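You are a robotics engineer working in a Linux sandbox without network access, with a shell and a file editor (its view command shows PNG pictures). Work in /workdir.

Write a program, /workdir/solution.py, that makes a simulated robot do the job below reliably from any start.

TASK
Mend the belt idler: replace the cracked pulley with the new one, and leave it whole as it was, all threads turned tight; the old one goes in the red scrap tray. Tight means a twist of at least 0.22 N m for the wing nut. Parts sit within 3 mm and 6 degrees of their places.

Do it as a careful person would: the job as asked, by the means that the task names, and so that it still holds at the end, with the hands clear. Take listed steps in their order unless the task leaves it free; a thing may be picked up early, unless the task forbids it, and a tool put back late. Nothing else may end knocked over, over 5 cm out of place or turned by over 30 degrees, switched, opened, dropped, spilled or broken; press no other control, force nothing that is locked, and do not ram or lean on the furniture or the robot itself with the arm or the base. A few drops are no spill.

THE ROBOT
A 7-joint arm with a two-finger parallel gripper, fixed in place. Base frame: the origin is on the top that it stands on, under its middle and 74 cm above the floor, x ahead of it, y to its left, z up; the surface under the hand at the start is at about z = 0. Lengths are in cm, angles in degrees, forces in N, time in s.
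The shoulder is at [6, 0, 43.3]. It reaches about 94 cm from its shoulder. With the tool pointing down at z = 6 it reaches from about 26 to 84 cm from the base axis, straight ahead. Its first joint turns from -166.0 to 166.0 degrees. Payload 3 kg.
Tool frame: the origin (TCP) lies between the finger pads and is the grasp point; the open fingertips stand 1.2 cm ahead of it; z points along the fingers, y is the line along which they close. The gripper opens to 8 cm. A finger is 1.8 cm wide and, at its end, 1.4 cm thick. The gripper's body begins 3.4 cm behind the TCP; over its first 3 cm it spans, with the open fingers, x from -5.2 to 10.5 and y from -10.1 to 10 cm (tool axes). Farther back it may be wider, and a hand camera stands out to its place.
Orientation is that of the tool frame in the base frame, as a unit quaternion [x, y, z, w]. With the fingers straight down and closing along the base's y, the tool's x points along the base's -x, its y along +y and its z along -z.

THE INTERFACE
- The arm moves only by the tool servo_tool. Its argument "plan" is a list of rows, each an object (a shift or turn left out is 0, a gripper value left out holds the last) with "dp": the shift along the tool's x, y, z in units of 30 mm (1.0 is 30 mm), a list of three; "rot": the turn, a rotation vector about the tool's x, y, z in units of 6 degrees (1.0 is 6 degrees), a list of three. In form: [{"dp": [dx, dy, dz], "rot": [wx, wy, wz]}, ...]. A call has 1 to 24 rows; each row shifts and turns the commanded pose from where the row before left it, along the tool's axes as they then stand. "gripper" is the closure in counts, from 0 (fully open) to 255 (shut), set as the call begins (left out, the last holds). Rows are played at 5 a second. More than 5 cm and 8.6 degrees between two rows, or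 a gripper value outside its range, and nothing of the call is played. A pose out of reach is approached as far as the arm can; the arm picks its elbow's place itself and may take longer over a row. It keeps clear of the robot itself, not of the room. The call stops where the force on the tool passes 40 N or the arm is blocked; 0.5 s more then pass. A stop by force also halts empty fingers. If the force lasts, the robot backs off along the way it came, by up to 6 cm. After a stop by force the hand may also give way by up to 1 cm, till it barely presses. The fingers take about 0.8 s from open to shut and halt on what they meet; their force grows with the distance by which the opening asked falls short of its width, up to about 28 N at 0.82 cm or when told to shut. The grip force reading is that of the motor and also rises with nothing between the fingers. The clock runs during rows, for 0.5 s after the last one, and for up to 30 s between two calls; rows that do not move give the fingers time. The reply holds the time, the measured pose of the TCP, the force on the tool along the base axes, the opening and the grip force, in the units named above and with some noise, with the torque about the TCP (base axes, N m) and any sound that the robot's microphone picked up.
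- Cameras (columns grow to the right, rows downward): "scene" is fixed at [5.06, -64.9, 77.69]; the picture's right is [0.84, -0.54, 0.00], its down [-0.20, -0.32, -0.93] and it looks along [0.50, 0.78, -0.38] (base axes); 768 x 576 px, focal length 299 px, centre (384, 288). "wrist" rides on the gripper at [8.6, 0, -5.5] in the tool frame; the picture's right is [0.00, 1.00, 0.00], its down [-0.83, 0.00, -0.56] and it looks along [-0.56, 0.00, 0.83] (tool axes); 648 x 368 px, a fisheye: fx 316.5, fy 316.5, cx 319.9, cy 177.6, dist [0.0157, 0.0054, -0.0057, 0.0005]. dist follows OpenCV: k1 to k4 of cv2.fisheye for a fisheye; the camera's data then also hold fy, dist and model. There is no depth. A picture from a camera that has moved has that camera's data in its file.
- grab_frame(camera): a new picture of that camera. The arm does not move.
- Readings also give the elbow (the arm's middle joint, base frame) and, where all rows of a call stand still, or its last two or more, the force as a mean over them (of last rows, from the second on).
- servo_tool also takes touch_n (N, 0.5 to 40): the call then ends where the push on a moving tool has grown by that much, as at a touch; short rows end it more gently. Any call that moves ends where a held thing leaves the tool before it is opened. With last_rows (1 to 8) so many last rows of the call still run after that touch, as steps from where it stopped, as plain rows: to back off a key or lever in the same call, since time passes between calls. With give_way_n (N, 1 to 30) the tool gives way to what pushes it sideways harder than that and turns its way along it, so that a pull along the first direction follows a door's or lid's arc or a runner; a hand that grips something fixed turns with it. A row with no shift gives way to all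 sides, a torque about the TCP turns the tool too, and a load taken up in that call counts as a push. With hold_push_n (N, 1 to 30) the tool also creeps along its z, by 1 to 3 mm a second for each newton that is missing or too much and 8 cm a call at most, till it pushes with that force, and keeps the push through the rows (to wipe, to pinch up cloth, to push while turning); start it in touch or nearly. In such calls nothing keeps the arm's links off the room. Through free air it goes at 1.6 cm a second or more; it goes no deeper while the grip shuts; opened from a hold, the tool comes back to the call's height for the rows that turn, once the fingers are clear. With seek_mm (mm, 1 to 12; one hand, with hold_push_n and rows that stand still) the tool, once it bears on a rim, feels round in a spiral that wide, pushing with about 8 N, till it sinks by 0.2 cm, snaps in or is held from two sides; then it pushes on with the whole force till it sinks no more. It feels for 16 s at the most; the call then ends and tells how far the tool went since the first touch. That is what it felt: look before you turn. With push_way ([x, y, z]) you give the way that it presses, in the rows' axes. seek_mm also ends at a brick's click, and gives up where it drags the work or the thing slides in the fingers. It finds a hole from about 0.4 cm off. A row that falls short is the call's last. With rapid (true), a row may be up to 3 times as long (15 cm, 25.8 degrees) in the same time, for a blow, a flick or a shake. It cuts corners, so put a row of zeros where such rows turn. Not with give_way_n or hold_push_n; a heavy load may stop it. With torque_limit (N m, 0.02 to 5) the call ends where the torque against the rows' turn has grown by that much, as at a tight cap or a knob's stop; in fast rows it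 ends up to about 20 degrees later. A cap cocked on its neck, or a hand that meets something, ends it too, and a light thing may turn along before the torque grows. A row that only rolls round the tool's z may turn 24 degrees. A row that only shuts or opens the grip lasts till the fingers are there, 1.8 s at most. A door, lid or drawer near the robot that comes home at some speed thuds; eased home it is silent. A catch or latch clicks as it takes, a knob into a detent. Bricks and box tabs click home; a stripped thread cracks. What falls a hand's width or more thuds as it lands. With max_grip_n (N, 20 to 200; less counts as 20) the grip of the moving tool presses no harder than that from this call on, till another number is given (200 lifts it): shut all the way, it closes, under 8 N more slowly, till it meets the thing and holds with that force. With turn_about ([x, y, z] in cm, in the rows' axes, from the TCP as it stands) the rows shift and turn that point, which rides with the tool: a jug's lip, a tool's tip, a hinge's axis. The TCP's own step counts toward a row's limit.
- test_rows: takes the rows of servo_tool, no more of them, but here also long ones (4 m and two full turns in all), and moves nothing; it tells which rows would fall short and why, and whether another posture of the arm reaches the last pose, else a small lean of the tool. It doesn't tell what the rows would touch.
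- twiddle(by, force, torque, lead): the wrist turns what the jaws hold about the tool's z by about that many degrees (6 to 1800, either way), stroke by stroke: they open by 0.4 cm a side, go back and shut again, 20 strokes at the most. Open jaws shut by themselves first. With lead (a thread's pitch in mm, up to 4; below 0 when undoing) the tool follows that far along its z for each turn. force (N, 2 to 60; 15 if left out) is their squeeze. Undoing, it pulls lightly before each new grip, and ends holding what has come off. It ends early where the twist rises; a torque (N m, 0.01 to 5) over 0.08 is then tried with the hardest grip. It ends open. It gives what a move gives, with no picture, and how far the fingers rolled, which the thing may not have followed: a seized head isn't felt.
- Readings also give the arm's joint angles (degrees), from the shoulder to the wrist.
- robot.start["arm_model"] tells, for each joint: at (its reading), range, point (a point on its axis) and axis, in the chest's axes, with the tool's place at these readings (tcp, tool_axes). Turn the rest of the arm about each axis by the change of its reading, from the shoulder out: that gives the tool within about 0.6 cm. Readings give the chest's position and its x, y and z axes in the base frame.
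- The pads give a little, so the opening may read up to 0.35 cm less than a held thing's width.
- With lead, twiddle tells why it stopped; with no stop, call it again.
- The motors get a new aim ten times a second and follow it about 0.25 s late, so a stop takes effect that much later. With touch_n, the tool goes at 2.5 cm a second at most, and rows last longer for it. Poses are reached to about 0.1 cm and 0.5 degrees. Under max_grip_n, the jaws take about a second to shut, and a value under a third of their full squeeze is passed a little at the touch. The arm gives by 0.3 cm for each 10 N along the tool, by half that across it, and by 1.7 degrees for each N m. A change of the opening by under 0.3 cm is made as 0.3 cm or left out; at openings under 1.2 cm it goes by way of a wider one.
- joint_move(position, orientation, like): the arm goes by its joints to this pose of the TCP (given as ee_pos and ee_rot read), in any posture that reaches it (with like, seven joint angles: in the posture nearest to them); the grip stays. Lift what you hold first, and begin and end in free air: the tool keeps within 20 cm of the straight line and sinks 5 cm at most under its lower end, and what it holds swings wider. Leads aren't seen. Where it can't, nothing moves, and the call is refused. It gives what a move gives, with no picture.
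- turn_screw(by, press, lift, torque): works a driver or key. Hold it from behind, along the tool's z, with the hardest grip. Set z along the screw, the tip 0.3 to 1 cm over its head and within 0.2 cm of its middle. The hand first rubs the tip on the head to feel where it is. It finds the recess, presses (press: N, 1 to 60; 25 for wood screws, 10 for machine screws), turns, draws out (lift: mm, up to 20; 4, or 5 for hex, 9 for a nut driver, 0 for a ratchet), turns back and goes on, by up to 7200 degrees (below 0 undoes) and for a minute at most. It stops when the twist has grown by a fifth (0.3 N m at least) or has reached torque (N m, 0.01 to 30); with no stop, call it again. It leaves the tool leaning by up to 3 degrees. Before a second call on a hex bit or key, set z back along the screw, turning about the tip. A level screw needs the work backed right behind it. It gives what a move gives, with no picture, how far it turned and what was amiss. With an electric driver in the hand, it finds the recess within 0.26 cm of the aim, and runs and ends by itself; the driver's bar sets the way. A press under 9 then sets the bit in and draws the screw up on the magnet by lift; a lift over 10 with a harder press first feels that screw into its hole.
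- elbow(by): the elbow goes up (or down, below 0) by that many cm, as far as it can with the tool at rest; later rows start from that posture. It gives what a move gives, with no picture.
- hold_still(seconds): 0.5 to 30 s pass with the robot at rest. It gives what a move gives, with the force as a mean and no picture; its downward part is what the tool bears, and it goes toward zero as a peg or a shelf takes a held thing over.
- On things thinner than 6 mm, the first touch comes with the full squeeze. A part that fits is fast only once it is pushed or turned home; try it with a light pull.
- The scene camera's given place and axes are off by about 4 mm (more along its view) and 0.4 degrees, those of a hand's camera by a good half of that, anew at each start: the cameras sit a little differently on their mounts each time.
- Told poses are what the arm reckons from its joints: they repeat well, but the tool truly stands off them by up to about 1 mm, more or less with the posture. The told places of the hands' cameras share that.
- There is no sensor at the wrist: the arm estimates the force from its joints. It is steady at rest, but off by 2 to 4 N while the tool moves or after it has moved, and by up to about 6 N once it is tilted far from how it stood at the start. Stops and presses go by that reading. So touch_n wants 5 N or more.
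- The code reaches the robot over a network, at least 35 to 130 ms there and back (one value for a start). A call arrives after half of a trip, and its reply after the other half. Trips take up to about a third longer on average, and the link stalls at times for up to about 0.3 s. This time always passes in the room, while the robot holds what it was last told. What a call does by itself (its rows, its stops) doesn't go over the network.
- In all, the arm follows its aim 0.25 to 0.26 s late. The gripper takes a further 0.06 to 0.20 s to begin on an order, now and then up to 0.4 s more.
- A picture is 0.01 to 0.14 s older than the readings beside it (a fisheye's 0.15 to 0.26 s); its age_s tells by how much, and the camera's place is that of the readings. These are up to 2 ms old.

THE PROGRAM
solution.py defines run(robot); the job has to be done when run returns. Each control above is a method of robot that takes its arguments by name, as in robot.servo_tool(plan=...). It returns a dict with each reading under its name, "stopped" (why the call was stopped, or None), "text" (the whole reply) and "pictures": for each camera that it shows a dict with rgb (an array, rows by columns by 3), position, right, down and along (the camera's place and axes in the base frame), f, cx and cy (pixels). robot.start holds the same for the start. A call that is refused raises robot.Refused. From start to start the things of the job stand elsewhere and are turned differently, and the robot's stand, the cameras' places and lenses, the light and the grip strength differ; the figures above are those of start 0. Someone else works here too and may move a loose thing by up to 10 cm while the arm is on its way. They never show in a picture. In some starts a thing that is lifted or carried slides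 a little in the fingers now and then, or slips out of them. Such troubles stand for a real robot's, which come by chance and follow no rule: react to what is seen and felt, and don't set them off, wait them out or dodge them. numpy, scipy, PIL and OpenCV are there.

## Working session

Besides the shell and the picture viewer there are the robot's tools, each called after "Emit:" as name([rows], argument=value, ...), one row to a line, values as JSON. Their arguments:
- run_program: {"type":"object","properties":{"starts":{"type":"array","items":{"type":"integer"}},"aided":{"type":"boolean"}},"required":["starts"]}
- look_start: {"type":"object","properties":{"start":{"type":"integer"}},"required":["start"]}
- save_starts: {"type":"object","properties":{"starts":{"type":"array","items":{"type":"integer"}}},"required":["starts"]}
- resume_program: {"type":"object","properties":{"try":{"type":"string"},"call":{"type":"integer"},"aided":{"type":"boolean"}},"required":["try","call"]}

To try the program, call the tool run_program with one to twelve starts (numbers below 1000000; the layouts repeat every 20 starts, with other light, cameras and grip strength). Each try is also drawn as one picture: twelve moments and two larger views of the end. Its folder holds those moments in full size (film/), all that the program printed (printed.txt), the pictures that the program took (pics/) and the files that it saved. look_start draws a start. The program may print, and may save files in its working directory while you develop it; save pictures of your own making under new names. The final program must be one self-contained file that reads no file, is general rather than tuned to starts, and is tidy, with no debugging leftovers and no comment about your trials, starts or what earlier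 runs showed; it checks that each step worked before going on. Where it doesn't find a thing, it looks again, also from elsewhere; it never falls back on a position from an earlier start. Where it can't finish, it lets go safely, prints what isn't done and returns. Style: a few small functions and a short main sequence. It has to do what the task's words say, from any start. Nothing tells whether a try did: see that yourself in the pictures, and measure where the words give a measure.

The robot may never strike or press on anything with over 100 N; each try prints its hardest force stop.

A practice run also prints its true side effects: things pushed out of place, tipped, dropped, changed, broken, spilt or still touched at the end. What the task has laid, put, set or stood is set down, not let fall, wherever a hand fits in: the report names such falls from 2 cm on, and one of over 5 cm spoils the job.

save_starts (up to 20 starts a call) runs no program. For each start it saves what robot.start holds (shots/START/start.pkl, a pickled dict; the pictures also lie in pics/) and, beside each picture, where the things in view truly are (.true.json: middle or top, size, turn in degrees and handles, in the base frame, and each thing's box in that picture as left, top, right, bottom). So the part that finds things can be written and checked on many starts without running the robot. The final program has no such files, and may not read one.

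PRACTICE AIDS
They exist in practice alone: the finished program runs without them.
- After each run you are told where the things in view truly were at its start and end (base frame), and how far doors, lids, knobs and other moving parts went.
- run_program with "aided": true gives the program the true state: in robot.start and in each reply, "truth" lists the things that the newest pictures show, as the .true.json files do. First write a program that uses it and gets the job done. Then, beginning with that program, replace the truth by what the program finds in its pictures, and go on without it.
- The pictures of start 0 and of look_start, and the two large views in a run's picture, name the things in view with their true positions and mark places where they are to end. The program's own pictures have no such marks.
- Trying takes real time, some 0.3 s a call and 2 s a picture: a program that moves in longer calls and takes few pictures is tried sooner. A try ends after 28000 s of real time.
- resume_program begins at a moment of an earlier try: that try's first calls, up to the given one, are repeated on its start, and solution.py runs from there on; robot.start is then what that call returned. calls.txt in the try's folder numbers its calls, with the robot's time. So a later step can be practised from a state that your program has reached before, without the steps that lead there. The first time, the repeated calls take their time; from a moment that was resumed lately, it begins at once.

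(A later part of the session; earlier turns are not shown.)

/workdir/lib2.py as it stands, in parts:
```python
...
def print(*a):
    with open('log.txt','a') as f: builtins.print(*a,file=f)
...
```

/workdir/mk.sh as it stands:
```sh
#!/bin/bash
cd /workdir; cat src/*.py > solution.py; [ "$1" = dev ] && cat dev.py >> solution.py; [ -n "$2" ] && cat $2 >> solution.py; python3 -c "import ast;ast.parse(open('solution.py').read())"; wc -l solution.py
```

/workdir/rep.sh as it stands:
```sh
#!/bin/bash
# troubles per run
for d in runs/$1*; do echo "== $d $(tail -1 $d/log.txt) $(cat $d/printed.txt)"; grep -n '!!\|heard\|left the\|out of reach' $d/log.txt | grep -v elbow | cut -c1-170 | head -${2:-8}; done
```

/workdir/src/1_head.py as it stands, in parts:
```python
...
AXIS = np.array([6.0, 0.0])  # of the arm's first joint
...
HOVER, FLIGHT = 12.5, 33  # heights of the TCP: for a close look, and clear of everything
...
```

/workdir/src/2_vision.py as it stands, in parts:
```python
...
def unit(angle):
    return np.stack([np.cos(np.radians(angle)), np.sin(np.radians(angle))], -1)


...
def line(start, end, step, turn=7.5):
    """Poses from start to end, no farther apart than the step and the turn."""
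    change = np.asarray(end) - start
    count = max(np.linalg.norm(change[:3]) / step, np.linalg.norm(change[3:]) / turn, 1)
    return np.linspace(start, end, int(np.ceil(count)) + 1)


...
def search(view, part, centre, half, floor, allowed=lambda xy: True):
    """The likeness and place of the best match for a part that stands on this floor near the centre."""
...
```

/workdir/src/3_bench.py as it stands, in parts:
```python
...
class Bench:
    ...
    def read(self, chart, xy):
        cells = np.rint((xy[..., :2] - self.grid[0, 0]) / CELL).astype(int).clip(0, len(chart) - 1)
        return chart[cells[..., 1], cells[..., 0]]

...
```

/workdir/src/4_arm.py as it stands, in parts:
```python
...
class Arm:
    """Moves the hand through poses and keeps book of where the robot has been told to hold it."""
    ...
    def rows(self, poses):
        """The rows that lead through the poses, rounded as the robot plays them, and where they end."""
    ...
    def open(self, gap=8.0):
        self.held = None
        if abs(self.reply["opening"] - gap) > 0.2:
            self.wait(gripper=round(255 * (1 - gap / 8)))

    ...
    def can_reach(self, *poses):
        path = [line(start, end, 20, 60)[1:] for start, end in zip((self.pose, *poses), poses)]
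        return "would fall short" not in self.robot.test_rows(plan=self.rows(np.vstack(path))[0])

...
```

Emit:
run_program(starts=[109,110,111,112,113,114,115,116,117,118])

```text
start 109: the program ran to its end; ended at 424 s after 301 calls; force stops 0; side effects: none; picture: runs/043_start109/film.png
truly, at the start (base frame, cm): new pulley middle [51.2, 62.1, 1.3], turned -63.0 degrees; spacer collar middle [27.9, 33.6, 6.6], turned -135.0 degrees; wing nut middle [27.9, 33.6, 8.4], turned -135.0 degrees; cracked pulley middle [27.9, 33.6, 4.7], turned -135.0 degrees; red scrap tray top [7.0, 27.9, 0.4], turned -109.0 degrees; leaflet middle [49.0, 12.1, 13.3], turned -132.0 degrees; scrap tray middle [7.0, 27.9, 1.8], turned -109.0 degrees; ribbon reel middle [19.1, 70.0, 0.9], turned -144.0 degrees
truly, at the end (base frame, cm): new pulley middle [53.1, 67.7, 1.3], turned -62.0 degrees; spacer collar middle [13.5, 41.6, 0.6], turned -120.0 degrees; wing nut middle [22.0, 44.7, 1.2], turned 67.0 degrees; cracked pulley middle [8.2, 31.2, 1.7], turned 75.0 degrees; red scrap tray top [7.0, 27.9, 0.4], turned -109.0 degrees; ribbon reel middle [19.1, 70.0, 0.9], turned -144.0 degrees
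Stopped: the place of the new pulley is out of reach. Not done: fit the new pulley; fit the collar; fit and tighten the wing nut; check that the cracked pulley is still in the tray.

start 110: the program ran to its end; ended at 647 s after 430 calls; force stops 0; side effects: none; picture: runs/043_start110/film.png
truly, at the start (base frame, cm): new pulley middle [27.1, 19.7, 1.3], turned 153.0 degrees; spacer collar middle [51.5, 21.0, 6.6], turned 0.0 degrees; wing nut middle [51.5, 21.0, 8.4], turned 0.0 degrees; cracked pulley middle [51.5, 21.0, 4.7], turned 0.0 degrees; red scrap tray top [80.9, 20.0, 0.4], turned -19.0 degrees; leaflet middle [54.7, 47.4, 13.3], turned 4.0 degrees
truly, at the end (base frame, cm): new pulley middle [51.5, 21.1, 4.7], turned -12.0 degrees; spacer collar middle [51.6, 21.0, 6.6], turned 0.0 degrees; wing nut middle [51.5, 21.0, 8.4], turned -31.0 degrees; cracked pulley middle [80.6, 20.0, 1.7], turned 30.0 degrees; red scrap tray top [80.9, 20.0, 0.4], turned -19.0 degrees; scrap tray middle [80.9, 20.0, 1.8], turned -19.0 degrees; leaflet middle [54.7, 47.4, 13.3], turned 4.0 degrees

start 111: the program ran to its end; ended at 660 s after 419 calls; force stops 0; side effects: none; picture: runs/043_start111/film.png
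truly, at the start (base frame, cm): new pulley middle [40.1, 9.5, 1.3], turned -177.0 degrees; spacer collar middle [35.7, 37.1, 6.6], turned 45.0 degrees; wing nut middle [35.7, 37.1, 8.4], turned 45.0 degrees; cracked pulley middle [35.7, 37.1, 4.7], turned 45.0 degrees; red scrap tray top [60.3, 55.3, 0.4], turned 15.0 degrees; leaflet middle [23.2, 63.9, 13.3], turned 58.0 degrees
truly, at the end (base frame, cm): new pulley middle [35.8, 37.1, 4.7], turned -108.0 degrees; spacer collar middle [35.7, 37.2, 6.6], turned -130.0 degrees; wing nut middle [35.7, 37.1, 8.4], turned -133.0 degrees; cracked pulley middle [60.0, 54.3, 1.7], turned 90.0 degrees; red scrap tray top [60.3, 55.3, 0.4], turned 15.0 degrees; scrap tray middle [60.3, 55.3, 1.8], turned 15.0 degrees; leaflet middle [23.2, 63.9, 13.3], turned 58.0 degrees

start 112: the program ran to its end; ended at 662 s after 440 calls; force stops 0; side effects: none; picture: runs/043_start112/film.png
truly, at the start (base frame, cm): new pulley middle [49.1, -2.3, 1.3], turned -1.0 degrees; spacer collar middle [56.5, 16.0, 6.6], turned 0.0 degrees; wing nut middle [56.5, 16.0, 8.4], turned 0.0 degrees; cracked pulley middle [56.5, 16.0, 4.7], turned 0.0 degrees; red scrap tray top [84.6, 7.3, 0.4], turned -22.0 degrees; ribbon reel middle [37.0, -16.0, 0.9], turned -9.0 degrees
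truly, at the end (base frame, cm): new pulley middle [56.6, 16.0, 4.7], turned -92.0 degrees; spacer collar middle [56.6, 16.0, 6.6], turned -16.0 degrees; wing nut middle [56.5, 16.0, 8.4], turned 6.0 degrees; cracked pulley middle [84.3, 6.3, 1.7], turned 44.0 degrees; red scrap tray top [84.6, 7.3, 0.4], turned -22.0 degrees; scrap tray middle [84.6, 7.3, 1.8], turned -22.0 degrees

start 113: the program ran to its end; ended at 671 s after 419 calls; force stops 0; side effects: none; picture: runs/043_start113/film.png
truly, at the start (base frame, cm): new pulley middle [57.2, 10.1, 1.3], turned 137.0 degrees; spacer collar middle [56.5, 26.0, 6.6], turned 0.0 degrees; wing nut middle [56.5, 26.0, 8.4], turned 0.0 degrees; cracked pulley middle [56.5, 26.0, 4.7], turned 0.0 degrees; red scrap tray top [85.3, 19.8, 0.4], turned -27.0 degrees
truly, at the end (base frame, cm): new pulley middle [56.4, 26.0, 4.7], turned -13.0 degrees; spacer collar middle [56.6, 25.9, 6.6], turned 0.0 degrees; wing nut middle [56.5, 26.0, 8.4], turned -38.0 degrees; cracked pulley middle [83.6, 19.5, 1.7], turned 30.0 degrees; red scrap tray top [85.3, 19.8, 0.4], turned -27.0 degrees; scrap tray middle [85.3, 19.8, 1.8], turned -27.0 degrees

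start 114: the program ran to its end; ended at 647 s after 422 calls; force stops 0; side effects: none; picture: runs/043_start114/film.png
truly, at the start (base frame, cm): new pulley middle [3.0, 42.9, 1.3], turned 84.0 degrees; spacer collar middle [21.6, 58.3, 6.6], turned 45.0 degrees; wing nut middle [21.6, 58.3, 8.4], turned 45.0 degrees; cracked pulley middle [21.6, 58.3, 4.7], turned 45.0 degrees; red scrap tray top [35.9, 73.5, 0.4], turned 80.0 degrees; leaflet middle [1.4, 80.5, 13.3], turned 54.0 degrees
truly, at the end (base frame, cm): new pulley middle [21.6, 58.4, 4.7], turned -51.0 degrees; spacer collar middle [21.6, 58.4, 6.6], turned 60.0 degrees; wing nut middle [21.6, 58.3, 8.4], turned 61.0 degrees; cracked pulley middle [34.8, 73.4, 1.7], turned 15.0 degrees; red scrap tray top [35.9, 73.5, 0.4], turned 80.0 degrees; scrap tray middle [35.9, 73.5, 1.8], turned 80.0 degrees; leaflet middle [1.4, 80.5, 13.3], turned 54.0 degrees

start 115: the program ran to its end; ended at 630 s after 402 calls; force stops 0; side effects: none; picture: runs/043_start115/film.png
truly, at the start (base frame, cm): new pulley middle [57.7, 30.4, 1.3], turned -73.0 degrees; spacer collar middle [56.5, 21.0, 6.6], turned 0.0 degrees; wing nut middle [56.5, 21.0, 8.4], turned 0.0 degrees; cracked pulley middle [56.5, 21.0, 4.7], turned 0.0 degrees; red scrap tray top [78.5, 14.0, 0.4], turned 1.0 degrees; leaflet middle [51.5, 48.2, 13.3], turned 7.0 degrees
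truly, at the end (base frame, cm): new pulley middle [56.5, 21.1, 4.7], turned -164.0 degrees; spacer collar middle [56.6, 21.0, 6.6], turned -46.0 degrees; wing nut middle [56.5, 21.0, 8.4], turned -172.0 degrees; cracked pulley middle [78.3, 14.0, 1.7], turned -60.0 degrees; red scrap tray top [78.5, 14.0, 0.4], turned 1.0 degrees; scrap tray middle [78.5, 14.0, 1.8], turned 1.0 degrees; leaflet middle [51.5, 48.2, 13.3], turned 7.0 degrees

start 116: the program ran to its end; ended at 649 s after 423 calls; force stops 0; side effects: none; picture: runs/043_start116/film.png
truly, at the start (base frame, cm): new pulley middle [28.7, -3.0, 1.3], turned 19.0 degrees; spacer collar middle [54.8, -18.0, 6.6], turned -45.0 degrees; wing nut middle [54.8, -18.0, 8.4], turned -45.0 degrees; cracked pulley middle [54.8, -18.0, 4.7], turned -45.0 degrees; red scrap tray top [68.8, -33.9, 0.4], turned -65.0 degrees; leaflet middle [69.8, 4.2, 13.3], turned -25.0 degrees
truly, at the end (base frame, cm): new pulley middle [54.8, -18.1, 4.7], turned -177.0 degrees; spacer collar middle [54.9, -18.1, 6.6], turned -46.0 degrees; wing nut middle [54.8, -18.0, 8.4], turned -33.0 degrees; cracked pulley middle [68.7, -33.9, 1.7], turned -15.0 degrees; red scrap tray top [68.8, -33.9, 0.4], turned -65.0 degrees; scrap tray middle [68.8, -33.9, 1.8], turned -65.0 degrees; leaflet middle [69.8, 4.2, 13.3], turned -25.0 degrees

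start 117: the program ran to its end; ended at 642 s after 412 calls; force stops 0; side effects: none; picture: runs/043_start117/film.png
truly, at the start (base frame, cm): new pulley middle [36.6, 23.0, 1.3], turned 49.0 degrees; spacer collar middle [35.7, 44.2, 6.6], turned 45.0 degrees; wing nut middle [35.7, 44.2, 8.4], turned 45.0 degrees; cracked pulley middle [35.7, 44.2, 4.7], turned 45.0 degrees; red scrap tray top [59.6, 55.3, 0.4], turned 84.0 degrees; leaflet middle [8.3, 58.8, 13.3], turned 61.0 degrees
truly, at the end (base frame, cm): new pulley middle [35.8, 44.1, 4.7], turned -57.0 degrees; spacer collar middle [35.8, 44.2, 6.6], turned -60.0 degrees; wing nut middle [35.7, 44.2, 8.4], turned -160.0 degrees; cracked pulley middle [58.6, 55.2, 1.7], turned 15.0 degrees; red scrap tray top [59.6, 55.3, 0.4], turned 84.0 degrees; scrap tray middle [59.6, 55.3, 1.8], turned 84.0 degrees

start 118: the program ran to its end; ended at 642 s after 435 calls; force stops 0; side effects: none; picture: runs/043_start118/film.png
truly, at the start (base frame, cm): new pulley middle [33.8, 18.1, 1.3], turned -169.0 degrees; spacer collar middle [56.5, 26.0, 6.6], turned 0.0 degrees; wing nut middle [56.5, 26.0, 8.4], turned 0.0 degrees; cracked pulley middle [56.5, 26.0, 4.7], turned 0.0 degrees; red scrap tray top [76.4, 23.1, 0.4], turned 39.0 degrees; ribbon reel middle [37.0, -6.0, 0.9], turned -9.0 degrees
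truly, at the end (base frame, cm): new pulley middle [56.6, 26.0, 4.7], turned 14.0 degrees; spacer collar middle [56.6, 26.0, 6.6], turned 15.0 degrees; wing nut middle [56.5, 26.0, 8.4], turned 15.0 degrees; cracked pulley middle [76.5, 22.9, 1.7], turned -15.0 degrees; red scrap tray top [76.4, 23.1, 0.4], turned 39.0 degrees; scrap tray middle [76.4, 23.1, 1.8], turned 39.0 degrees; leaflet middle [57.2, 54.4, 13.3], turned -14.0 degrees
```

```bash
cd /workdir && bash rep.sh 043 4; grep -n 'new pulley' runs/043_start109/log.txt | cut -c1-200 | sed -n 1,14p; cat > probe.py <<'E'

def run(robot):
    arm=Arm(robot); az=45
    def ok(r,turn,tilt,z):
        p=np.r_[AXIS+r*unit(az),z,az+turn,tilt]
        return arm.can_reach(np.r_[AXIS+55*unit(az),15,az+turn,tilt],np.r_[p[:2],HOVER,p[3:]],p)
    for turn,tilt in [(180,0),(180,15),(180,30),(180,45),(150,30),(135,45),(0,0),(0,-15),(0,15),(0,30),(0,45),(180,-15),(90,0),(90,30)]:
        out=[]
        for lo,hi in ((55,96),(55,8)):
            for _ in range(6):
                m=(lo+hi)/2
                if ok(m,turn,tilt,1.4): lo=m
                else: hi=m
            out.append(round(lo,1))
        print(turn,tilt,'lean',round(-tilt*np.cos(np.radians(turn))),out)
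E
bash mk.sh x probe.py
```

```text
== runs/043_start109 END 424.4 [-0.06  0.04 -0.16  0.02  0.02  0.03] Stopped: the place of the new pulley is out of reach. Not done: fit the new pulley; fit the collar; fit and tighten the wing nut; check that the cracked pulley is still in the tray.
92: . servo {} t 323.5 [8.3, 34.52, 23.06] F [1.6, -0.9, -1.9] T -0.21 op 6.62 j3 -32.0  ['out of reach, approached as far as the arm can: row 5 (row 5']
110: !! pick_up Trouble the new pulley has moved
123: !! best_pose Trouble the place of the new pulley is out of reach
124: !! pick_up Trouble the place of the new pulley is out of reach
== runs/043_start110 END 647.0 [ 0.01  0.02  0.06 -0.03  0.08  0.05] 
== runs/043_start111 END 659.8 [ 0.25  0.04  0.52 -0.01  0.26  0.12] 
107: . servo {} t 355.3 [37.49, 25.1, 6.73] F [1.1, -0.3, -1.3] T -0.27 op 0.0 j3 -5.6  ['stopped in row 9: the held thing left the tool; the commande']
108: !! put_on_stud Slip the new pulley slipped out of the fingers
== runs/043_start112 END 662.1 [ 0.05  0.2   0.3  -0.04 -0.09 -0.06] 
142: !! pick_up Trouble the wing nut has moved
== runs/043_start113 END 671.2 [-0.19  0.36 -0.01 -0.03 -0.1  -0.03] 
== runs/043_start114 END 647.3 [-0.02  0.03 -0.33  0.01 -0.   -0.01] 
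== runs/043_start115 END 630.5 [ 0.04  0.07  0.36 -0.07  0.02 -0.  ] 
== runs/043_start116 END 648.7 [-0.03 -0.1   0.06 -0.09  0.24  0.15] 
== runs/043_start117 END 642.3 [-0.1   0.06  0.49 -0.06 -0.04 -0.02] 
== runs/043_start118 END 642.0 [ 0.21  0.13  0.12 -0.04  0.11  0.05] 
104: !! pick_up Trouble the new pulley has moved
24: = search(v3,new pulley,[27.9, 33.58],55,0) -> (0.85,[51.25, 61.62, 0.0])
25: = search(v4,new pulley,[27.9, 33.58],55,0) -> (0.90,[51.3, 61.64, 0.0])
26: = search(v5,new pulley,[27.9, 33.58],55,0) -> (0.87,[51.41, 61.91, 0.0])
27: = search(v6,new pulley,[27.9, 33.58],55,0) -> (0.44,[31.24, 2.03, 0.0])
102:> find(new pulley) #219
103: = best_pose(new pulley,([51.3, 61.64, 0.0]),8.00,((0,0,0.00))) -> [51.01, 61.24, 2.0, 240.0, 0.0]
104: = search(v22,new pulley,[51.3, 61.64, 0.0],14,0) -> (0.81,[51.19, 62.11, 0.0])
105: = search(v22,new pulley,[51.3, 61.64, 0.0],14,1.80) -> (0.40,[51.65, 62.85, 1.8])
107:> pick_up(new pulley,[51.19, 62.11, 0.0],v22) #225
108: = best_pose(new pulley,([51.19, 62.11, 0.0]),8.00,((0,0,0.00))) -> [51.19, 62.11, 2.0, 240.0, 0.0]
109: = search(v23,new pulley,[51.19, 62.11, 0.0],1.50,0.00) -> (0.07,[51.48, 64.24, 0.0])
110: !! pick_up Trouble the new pulley has moved
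111:> find(new pulley) #231
112: = best_pose(new pulley,([51.19, 62.11, 0.0]),8.00,((0,0,0.00))) -> [50.71, 61.46, 2.0, 240.0, 0.0]
1056 solution.py
```

Emit:
run_program(starts=[9], aided=true)

```text
start 9: the program ran to its end; ended at 12 s after 168 calls; force stops 0; side effects: none; picture: runs/044_start9/film.png
truly, at the start (base frame, cm): new pulley middle [51.2, 62.1, 1.3], turned -63.0 degrees; spacer collar middle [27.9, 33.6, 6.6], turned -135.0 degrees; wing nut middle [27.9, 33.6, 8.4], turned -135.0 degrees; cracked pulley middle [27.9, 33.6, 4.7], turned -135.0 degrees; red scrap tray top [7.0, 27.9, 0.4], turned -109.0 degrees; scrap tray middle [7.0, 27.9, 1.8], turned -109.0 degrees; ribbon reel middle [19.1, 70.0, 0.9], turned -144.0 degrees
truly, at the end (base frame, cm): new pulley middle [51.2, 62.1, 1.3], turned -63.0 degrees; spacer collar middle [27.9, 33.6, 6.6], turned -135.0 degrees; wing nut middle [27.9, 33.6, 8.4], turned -135.0 degrees; cracked pulley middle [27.9, 33.6, 4.7], turned -135.0 degrees; red scrap tray top [7.0, 27.9, 0.4], turned -109.0 degrees; scrap tray middle [7.0, 27.9, 1.8], turned -109.0 degrees; ribbon reel middle [19.1, 70.0, 0.9], turned -144.0 degrees
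180 0 lean 0 [77.4, 24.2]
180 15 lean 15 [81.3, 26.4]
180 30 lean 30 [83.8, 34.4]
180 45 lean 45 [83.8, 55]
150 30 lean 26 [83.2, 27.1]
135 45 lean 32 [83.2, 33.0]
0 0 lean 0 [77.4, 24.9]
0 -15 lean 15 [81.3, 26.4]
0 15 lean -15 [72.3, 22.7]
0 30 lean -30 [66.5, 21.2]
0 45 lean -45 [60.1, 20.5]
180 -15 lean -15 [72.3, 22.7]
90 0 lean 0 [77.4, 24.2]
90 30 lean 0 [76.1, 28.6]
```

```bash
cd /workdir && cat > probe.py <<'E'

def run(robot):
    arm=Arm(robot)
    def ok(az,r,turn,tilt,z):
        p=np.r_[AXIS+r*unit(az),z,az+turn,tilt]
        return arm.can_reach(np.r_[AXIS+45*unit(az),z+3,az+turn,tilt],p)
    for az in (-10,):
      for turn,tilt in [(180,0),(180,-15),(180,-30),(0,0),(0,15),(0,30),(0,45),(90,0),(45,30),(45,15),(135,-15)]:
        out=[]
        for z in (2,7,12.5):
            lo,hi=36,8
            for _ in range(6):
                m=(lo+hi)/2
                if ok(az,m,turn,tilt,z): lo=m
                else: hi=m
            out.append(round(lo,1))
        p=np.r_[AXIS+(out[0]-1.5)*unit(az),2,az+turn,tilt]
        print(az,turn,tilt,'lean',round(-tilt*np.cos(np.radians(turn))),out,robot.test_rows(plan=arm.rows(np.vstack([line(arm.pose,np.r_[AXIS+45*unit(az),5,az+turn,tilt],20,60)[1:],p]))[0])[:230] if tilt in(0,30) else '')
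E
bash mk.sh x probe.py; grep -h 'best_pose(new\|search(.*new pulley.*14,0)' runs/043_start116/log.txt | cut -c1-160; python3 - <<'E'
import glob,re
import numpy as np
# moves by the other worker seen in the logs: a part found far from where it was last noted
for f in sorted(glob.glob('/workdir/runs/0[1-4]*/log.txt')):
    if f.split('/')[3][:3] not in('019','020','021','022','042','043'): continue
    L=open(f).read().split('\n'); last=None
    for i,l in enumerate(L):
        m=re.search(r'^ = search\(v\d+,([a-z ]+),\[([-\d.]+), ([-\d.]+).*\],14,0\) -> \(([\d.]+),\[([-\d.]+), ([-\d.]+)',l)
        if m:
            a=np.array([float(m[2]),float(m[3])]); b=np.array([float(m[5]),float(m[6])])
            if float(m[4])>.6 and np.linalg.norm(a-b)>3: print(f.split('/')[3],m[1],a,b,'d %.1f r %.1f -> %.1f'%(np.linalg.norm(a-b),np.hypot(a[0]-6,a[1]),np.hypot(b[0]-6,b[1])))
E
```

```text
1059 solution.py
 = best_pose(new pulley,([28.69, -3.53, 0.0]),8.00,((0,0,0.00))) -> [31.69, -4.0, 2.0, 60.0, 0.0]
 = search(v22,new pulley,[28.69, -3.53, 0.0],14,0) -> (0.95,[28.73, -3.01, 0.0])
 = best_pose(new pulley,([28.73, -3.01, 0.0]),8.00,((0,0,0.00))) -> [28.73, -3.01, 2.0, 150.0, 0.0]
020_start20 new pulley [56.38 20.96] [53.58  8.37] d 12.9 r 54.6 -> 48.3
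020_start23 collar [31.18 60.7 ] [34.46 68.42] d 8.4 r 65.7 -> 74.1
021_start31 collar [45.36 46.  ] [37.71 49.31] d 8.3 r 60.5 -> 58.6
021_start37 collar [45.23 52.72] [43.55 62.45] d 9.9 r 65.7 -> 72.9
021_start38 collar [49.45 12.98] [45.89 17.34] d 5.6 r 45.3 -> 43.5
021_start40 wing nut [57.57 14.09] [53.32 10.19] d 5.8 r 53.5 -> 48.4
022_start59 new pulley [27.15 65.99] [32.66 69.82] d 6.7 r 69.3 -> 74.7
022_start80 new pulley [31.99  9.54] [30.33  0.08] d 9.6 r 27.7 -> 24.3
043_start111 new pulley [37.49 25.1 ] [38.35 20.1 ] d 5.1 r 40.3 -> 38.1
043_start118 new pulley [33.84 18.13] [37.8  12.98] d 6.5 r 33.2 -> 34.3
```

Emit:
run_program(starts=[16], aided=true)

```text
start 16: the program crashed; ended at 2 s after 19 calls; force stops 0; side effects: none; picture: runs/045_start16/film.png
truly, at the start (base frame, cm): new pulley middle [28.7, -2.9, 1.3], turned 19.0 degrees; spacer collar middle [54.8, -18.0, 6.6], turned -45.0 degrees; wing nut middle [54.8, -18.0, 8.4], turned -45.0 degrees; cracked pulley middle [54.8, -18.0, 4.7], turned -45.0 degrees; red scrap tray top [68.8, -33.9, 0.4], turned -65.0 degrees; ribbon reel middle [18.4, -26.9, 0.9], turned -54.0 degrees
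truly, at the end (base frame, cm): new pulley middle [28.7, -2.9, 1.3], turned 19.0 degrees; spacer collar middle [54.8, -18.0, 6.6], turned -45.0 degrees; wing nut middle [54.8, -18.0, 8.4], turned -45.0 degrees; cracked pulley middle [54.8, -18.0, 4.7], turned -45.0 degrees; red scrap tray top [68.8, -33.9, 0.4], turned -65.0 degrees; ribbon reel middle [18.4, -26.9, 0.9], turned -54.0 degrees
Traceback (most recent call last):
  File "solution.py", line 1059, in run
    print(az,turn,tilt,'lean',round(-tilt*np.cos(np.radians(turn))),out,robot.test_rows(plan=arm.rows(np.vstack([line(arm.pose,np.r_[AXIS+45*unit(az),5,az+turn,tilt],20,60)[1:],p]))[0])[:230] if tilt in(0,30) else '')
                                                                        ~~~~~~~~~~~~~~~~~~~~~~~~~~~~~~~~~~~~~~~~~~~~~~~~~~~~~~~~~~~~~~~~~~~~~~~~~~~~~~~~~~~~~~~~~~~~~~~~~~~~~~~~~~~~~~~~~^^^^^^
KeyError: slice(None, 230, None)
```

```bash
cd /workdir && sed -i 's/\[0\])\[:230\] if tilt/[0])["text"][:260] if tilt/' probe.py && cat >> probe.py <<'E'
    print(robot.test_rows(plan=arm.rows(np.array([np.r_[AXIS+95*unit(0),5,0,0]]))[0]))
E
bash mk.sh x probe.py
```

```text
1060 solution.py
```

Emit:
run_program(starts=[16], aided=true)

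```text
start 16: the program ran to its end; ended at 20 s after 204 calls; force stops 0; side effects: none; picture: runs/046_start16/film.png
truly, at the start (base frame, cm): new pulley middle [28.7, -2.9, 1.3], turned 19.0 degrees; spacer collar middle [54.8, -18.0, 6.6], turned -45.0 degrees; wing nut middle [54.8, -18.0, 8.4], turned -45.0 degrees; cracked pulley middle [54.8, -18.0, 4.7], turned -45.0 degrees; red scrap tray top [68.8, -33.9, 0.4], turned -65.0 degrees; ribbon reel middle [18.4, -26.9, 0.9], turned -54.0 degrees
truly, at the end (base frame, cm): new pulley middle [28.7, -2.9, 1.3], turned 19.0 degrees; spacer collar middle [54.8, -18.0, 6.6], turned -45.0 degrees; wing nut middle [54.8, -18.0, 8.4], turned -45.0 degrees; cracked pulley middle [54.8, -18.0, 4.7], turned -45.0 degrees; red scrap tray top [68.8, -33.9, 0.4], turned -65.0 degrees; ribbon reel middle [18.4, -26.9, 0.9], turned -54.0 degrees
e reaches the last pose from here; it does with the tool turned by [3.0, 15.0, 0.0] degrees about the base axes)
-10 180 -15 lean -15 [13.2, 13.2, 21.1] 
-10 180 -30 lean -30 [11.5, 11.5, 15.4] 
-10 0 0 lean 0 [19.8, 20.7, 20.7] would fall short: row 4 (row 4: the arm would meet the robot's body; short by 1.8 cm and 0.0 degrees; no clear posture reaches the last pose from here; it does with the tool turned by [-9.0, 12.0, 0.0] degrees about the base axes)
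-10 0 15 lean -15 [17.6, 18.9, 17.6] 
-10 0 30 lean -30 [15.4, 15.9, 14.6] would fall short: row 4 (row 4: the arm would meet the robot's body; short by 1.7 cm and 0.0 degrees; no clear posture reaches the last pose from here; it does with the tool turned by [-7.0, 12.0, 5.0] degrees about the base axes)
-10 0 45 lean -45 [12.8, 13.2, 11.5] 
-10 90 0 lean 0 [19.4, 20.2, 20.2] would fall short: row 4 (row 4: the arm would meet the robot's body; short by 1.8 cm and 0.0 degrees; no clear posture reaches the last pose from here; it does with the tool turned by [3.0, 15.0, 0.0] degrees about the base axes)
-10 45 30 lean -21 [13.7, 14.1, 14.1] would fall short: row 4 (row 4: the arm would meet the robot's body; short by 1.9 cm and 0.0 degrees; no clear posture reaches the last pose from here; it does with the tool turned by [1.0, 14.0, -5.0] degrees about the base axes)
-10 45 15 lean -11 [16.8, 15.0, 18.5] 
-10 135 -15 lean -11 [17.2, 15.9, 18.5] 
{'stopped': None, 'text': 'would fall short: row 1 (row 1: the arm is stretched; short by 18.3 cm and 0.0 degrees; no clear posture reaches the last pose from here)', 'would fall short': 'row 1 (row 1: the arm is stretched; short by 18.3 cm and 0.0 degrees; no clear posture reaches the last pose from here)', 'truth': [{'name': 'new pulley', 'centre': [28.7, -2.9, 1.3], 'size': [5.4, 5.4, 2.5], 'yaw': 19.0, 'tilt': 0, 'foot_top_z': [0.0, 2.5]}, {'name': 'spacer collar', 'centre': [54.8, -18.0, 6.6], 'size': [2.4, 2.4, 1.2], 'yaw': -45.0, 'tilt': 0, 'foot_top_z': [6.0, 7.2]}, {'name': 'wing nut', 'centre': [54.8, -18.0, 8.4], 'size': [4.4, 1.8, 2.3], 'yaw': -45.0, 'tilt': 0, 'foot_top_z': [7.2, 9.5]}, {'name': 'cracked pulley', 'centre': [54.8, -18.0, 4.7], 'size': [5.4, 5.4, 2.5], 'yaw': -45.0, 'tilt': 0, 'foot_top_z': [3.4, 5.9]},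 {'name': 'red scrap tray', 'top': [68.8, -33.9, 0.4], 'size': [14.4, 11.4], 'yaw': -65.0}, {'name': 'ribbon reel', 'centre': [18.4, -26.9, 0.9], 'size': [4.4, 4.4, 1.8], 'yaw': -54.0, 'tilt': 0, 'foot_top_z': [0.0, 1.8]}], 'pictures': {}}
```

```bash
cd /workdir && sed -n 238,252p runs/042_start103/calls.txt | cut -c1-330; ls runs/042_start103 | head -20; grep -h 'seek_mm' runs/04[23]*/log.txt | cut -c1-250 | head -30
```

```text
238 362.6 s servo_tool
239 364.1 s servo_tool
240 365.7 s servo_tool
241 371.1 s servo_tool
242 372.5 s servo_tool
243 373.3 s servo_tool
244 374.1 s servo_tool
245 379.4 s servo_tool
246 381.0 s servo_tool
247 399.6 s servo_tool
248 399.7 s test_rows
249 401.7 s servo_tool
250 403.9 s servo_tool
251 404.7 s servo_tool
252 410.1 s servo_tool
calls.txt
film
film.png
log.txt
pics
printed.txt
solution.py
v1.pkl
v10.pkl
v11.pkl
v12.pkl
v13.pkl
v14.pkl
v15.pkl
v16.pkl
v17.pkl
v18.pkl
v19.pkl
v2.pkl
v20.pkl
 . servo {'hold_push_n': 10, 'seek_mm': 5} t 426.6 [56.42, 21.03, 7.39] F [0.6, 0.8, 1.9] T -0.36 op 2.31 j3 -9.4  ['the tool went since the first touch: [-0.04, 0.04, -2.18]', 'stopped in row 3: it sank and bears again, or is held from t']
 . servo {'hold_push_n': 10, 'seek_mm': 5} t 476.1 [56.49, 20.97, 9.41] F [0.6, 0.2, 1.5] T -0.26 op 1.61 j3 -12.8  ['the tool went since the first touch: [-0.01, 0.0, -0.02]', 'stopped in row 3: it sank and bears again, or is held from t']
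 . servo {'hold_push_n': 10, 'seek_mm': 5} t 455.1 [21.61, 51.24, 9.59] F [-1.2, -0.5, 2.4] T 0.34 op 1.62 j3 -15.9  ['the tool went since the first touch: [0.0, -0.01, -0.03]', 'stopped in row 3: it sank and bears again, or is held from t']
 . servo {'hold_push_n': 10, 'seek_mm': 5} t 491.2 [51.21, -14.46, 9.32] F [0.2, -0.4, 0.5] T 0.1 op 1.6 j3 -4.5  ['the tool went since the first touch: [-0.01, 0.0, -0.01]', 'stopped in row 3: it sank and bears again, or is held from t']
 . servo {'hold_push_n': 10, 'seek_mm': 5} t 498.8 [21.55, 51.28, 7.43] F [-1.0, -0.4, 0.6] T -0.04 op 2.3 j3 -9.1  ['the tool went since the first touch: [-0.07, -0.04, -2.25]', 'stopped in row 3: it sank and bears again, or is held from t']
 . servo {'hold_push_n': 10, 'seek_mm': 5} t 545.2 [21.59, 51.29, 9.42] F [0.0, 0.8, -0.9] T -0.14 op 1.6 j3 -12.6  ['the tool went since the first touch: [0.0, -0.01, -0.01]', 'stopped in row 3: it sank and bears again, or is held from t']
 . servo {'hold_push_n': 10, 'seek_mm': 5} t 437.1 [51.24, 25.96, 7.36] F [0.1, 0.1, -0.4] T 0.24 op 2.31 j3 -7.4  ['the tool went since the first touch: [-0.19, -0.03, -0.04]', 'stopped in row 3: it sank and bears again, or is held from t']
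 . servo {'hold_push_n': 10, 'seek_mm': 5} t 485.4 [51.55, 26.0, 9.31] F [0.2, 0.2, 1.4] T 0.24 op 1.61 j3 -10.2  ['the tool went since the first touch: [0.0, 0.0, -0.05]', 'stopped in row 3: it sank and bears again, or is held from t']
 . servo {'hold_push_n': 10, 'seek_mm': 5} t 409.5 [51.46, 21.0, 7.44] F [1.4, 2.5, -0.2] T -0.08 op 2.3 j3 -17.8  ['the tool went since the first touch: [-0.04, 0.05, -2.2]', 'stopped in row 3: it sank and bears again, or is held from t']
 . servo {'hold_push_n': 10, 'seek_mm': 5} t 455.4 [51.54, 20.99, 9.37] F [1.1, 1.2, -1.0] T 0.01 op 1.6 j3 -20.5  ['the tool went since the first touch: [-0.01, 0.0, -0.01]', 'stopped in row 3: it sank and bears again, or is held from t']
 . servo {'hold_push_n': 10, 'seek_mm': 5} t 418.5 [35.68, 44.13, 7.4] F [-1.5, 0.8, -4.1] T -0.09 op 2.32 j3 -16.3  ['the tool went since the first touch: [-0.07, -0.08, -2.24]', 'stopped in row 3: it sank and bears again, or is held from t']
 . servo {'hold_push_n': 10, 'seek_mm': 5} t 464.9 [35.72, 44.22, 9.28] F [-0.3, 2.1, -0.6] T 0.05 op 1.61 j3 -18.9  ['the tool went since the first touch: [0.0, -0.01, -0.01]', 'stopped in row 3: it sank and bears again, or is held from t']
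 . servo {'hold_push_n': 10, 'seek_mm': 5} t 443.5 [49.16, 12.38, 9.4] F [-0.4, -0.9, 0.0] T 0.42 op 1.62 j3 -20.7  ['the tool went since the first touch: [-0.01, 0.0, -0.01]', 'stopped in row 3: it sank and bears again, or is held from t']
 . servo {'hold_push_n': 10, 'seek_mm': 5} t 427.9 [56.35, 25.94, 7.47] F [-0.1, -0.1, 1.0] T 0.13 op 2.32 j3 -16.1  ['the tool went since the first touch: [-0.12, -0.06, -2.2]', 'stopped in row 3: it sank and bears again, or is held from t']
 . servo {'hold_push_n': 10, 'seek_mm': 5} t 477.9 [56.38, 26.0, 9.33] F [0.8, 0.6, 1.1] T 0.03 op 1.6 j3 -18.6  ['the tool went since the first touch: [-0.01, 0.0, -0.01]', 'stopped in row 3: it sank and bears again, or is held from t']
 . servo {'hold_push_n': 10, 'seek_mm': 5} t 406.7 [25.93, 43.5, 7.42] F [1.9, 1.3, 1.7] T 0.0 op 2.31 j3 -9.5  ['the tool went since the first touch: [-0.11, -0.1, -2.2]', 'stopped in row 3: it sank and bears again, or is held from t']
 . servo {'hold_push_n': 10, 'seek_mm': 5} t 479.9 [26.03, 43.54, 9.39] F [2.2, 2.5, -0.1] T 0.02 op 1.61 j3 24.5  ['the tool went since the first touch: [0.0, -0.01, 0.0]', 'stopped in row 3: it sank and bears again, or is held from t']
 . servo {'hold_push_n': 10, 'seek_mm': 5} t 415.2 [51.36, 21.06, 7.46] F [-1.1, -0.8, -0.4] T 0.29 op 2.31 j3 -14.7  ['the tool went since the first touch: [-0.16, 0.0, -2.27]', 'stopped in row 3: it sank and bears again, or is held from t']
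 . servo {'hold_push_n': 10, 'seek_mm': 5} t 459.5 [51.44, 21.05, 9.36] F [0.0, 0.8, 0.0] T 0.29 op 1.58 j3 -18.5  ['the tool went since the first touch: [-0.01, 0.0, -0.01]', 'stopped in row 3: it sank and bears again, or is held from t']
 . servo {'hold_push_n': 10, 'seek_mm': 5} t 437.0 [35.67, 37.1, 7.45] F [1.0, -0.6, -1.7] T -0.2 op 2.3 j3 -15.5  ['the tool went since the first touch: [-0.11, -0.04, -2.26]', 'stopped in row 3: it sank and bears again, or is held from t']
 . servo {'hold_push_n': 10, 'seek_mm': 5} t 479.7 [35.71, 37.1, 9.43] F [1.2, -0.2, 0.8] T -0.2 op 1.58 j3 -19.1  ['the tool went since the first touch: [0.0, 0.0, 0.0]', 'stopped in row 3: it sank and bears again, or is held from t']
 . servo {'hold_push_n': 10, 'seek_mm': 5} t 421.9 [56.51, 15.92, 7.48] F [-1.3, 1.9, 1.1] T 0.06 op 2.24 j3 -17.3  ['the tool went since the first touch: [-0.01, -0.01, -2.16]', 'stopped in row 3: it sank and bears again, or is held from t']
 . servo {'hold_push_n': 10, 'seek_mm': 5} t 496.5 [56.52, 15.96, 9.4] F [-1.7, 1.0, 2.3] T -0.02 op 1.6 j3 -22.9  ['the tool went since the first touch: [0.0, 0.0, -0.01]', 'stopped in row 3: it sank and bears again, or is held from t']
 . servo {'hold_push_n': 10, 'seek_mm': 5} t 480.5 [56.46, 26.05, 9.57] F [1.3, 2.1, 1.5] T 0.04 op 1.6 j3 -25.2  ['the tool went since the first touch: [-0.01, 0.0, -0.01]', 'stopped in row 3: it sank and bears again, or is held from t']
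 . servo {'hold_push_n': 10, 'seek_mm': 5} t 461.6 [21.53, 58.36, 9.36] F [-2.1, -0.5, 1.4] T -0.11 op 1.58 j3 -21.4  ['the tool went since the first touch: [0.0, 0.0, -0.01]', 'stopped in row 3: it sank and bears again, or is held from t']
 . servo {'hold_push_n': 10, 'seek_mm': 5} t 458.0 [56.44, 21.01, 9.32] F [2.5, -1.2, 2.0] T 0.05 op 1.6 j3 -12.7  ['the tool went since the first touch: [0.0, 0.0, -0.03]', 'stopped in row 3: it sank and bears again, or is held from t']
 . servo {'hold_push_n': 10, 'seek_mm': 5} t 480.5 [54.86, -18.05, 9.29] F [-0.8, -0.3, 1.2] T 0.21 op 1.62 j3 14.7  ['the tool went since the first touch: [-0.01, 0.0, -0.01]', 'stopped in row 3: it sank and bears again, or is held from t']
 . servo {'hold_push_n': 10, 'seek_mm': 5} t 414.3 [35.77, 44.17, 7.41] F [-0.8, 2.0, 1.3] T 0.27 op 2.28 j3 -19.6  ['the tool went since the first touch: [-0.02, -0.09, -2.2]', 'stopped in row 3: it sank and bears again, or is held from t']
 . servo {'hold_push_n': 10, 'seek_mm': 5} t 462.6 [35.76, 44.24, 9.42] F [0.9, 2.3, 0.6] T 0.13 op 1.62 j3 -22.6  ['the tool went since the first touch: [-0.01, -0.01, -0.01]', 'stopped in row 3: it sank and bears again, or is held from t']
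 . servo {'hold_push_n': 10, 'seek_mm': 5} t 420.6 [56.45, 25.98, 7.44] F [-0.1, -0.6, 1.5] T 0.06 op 2.24 j3 -27.4  ['the tool went since the first touch: [-0.06, -0.01, -2.18]', 'stopped in row 3: it sank and bears again, or is held from t']
```

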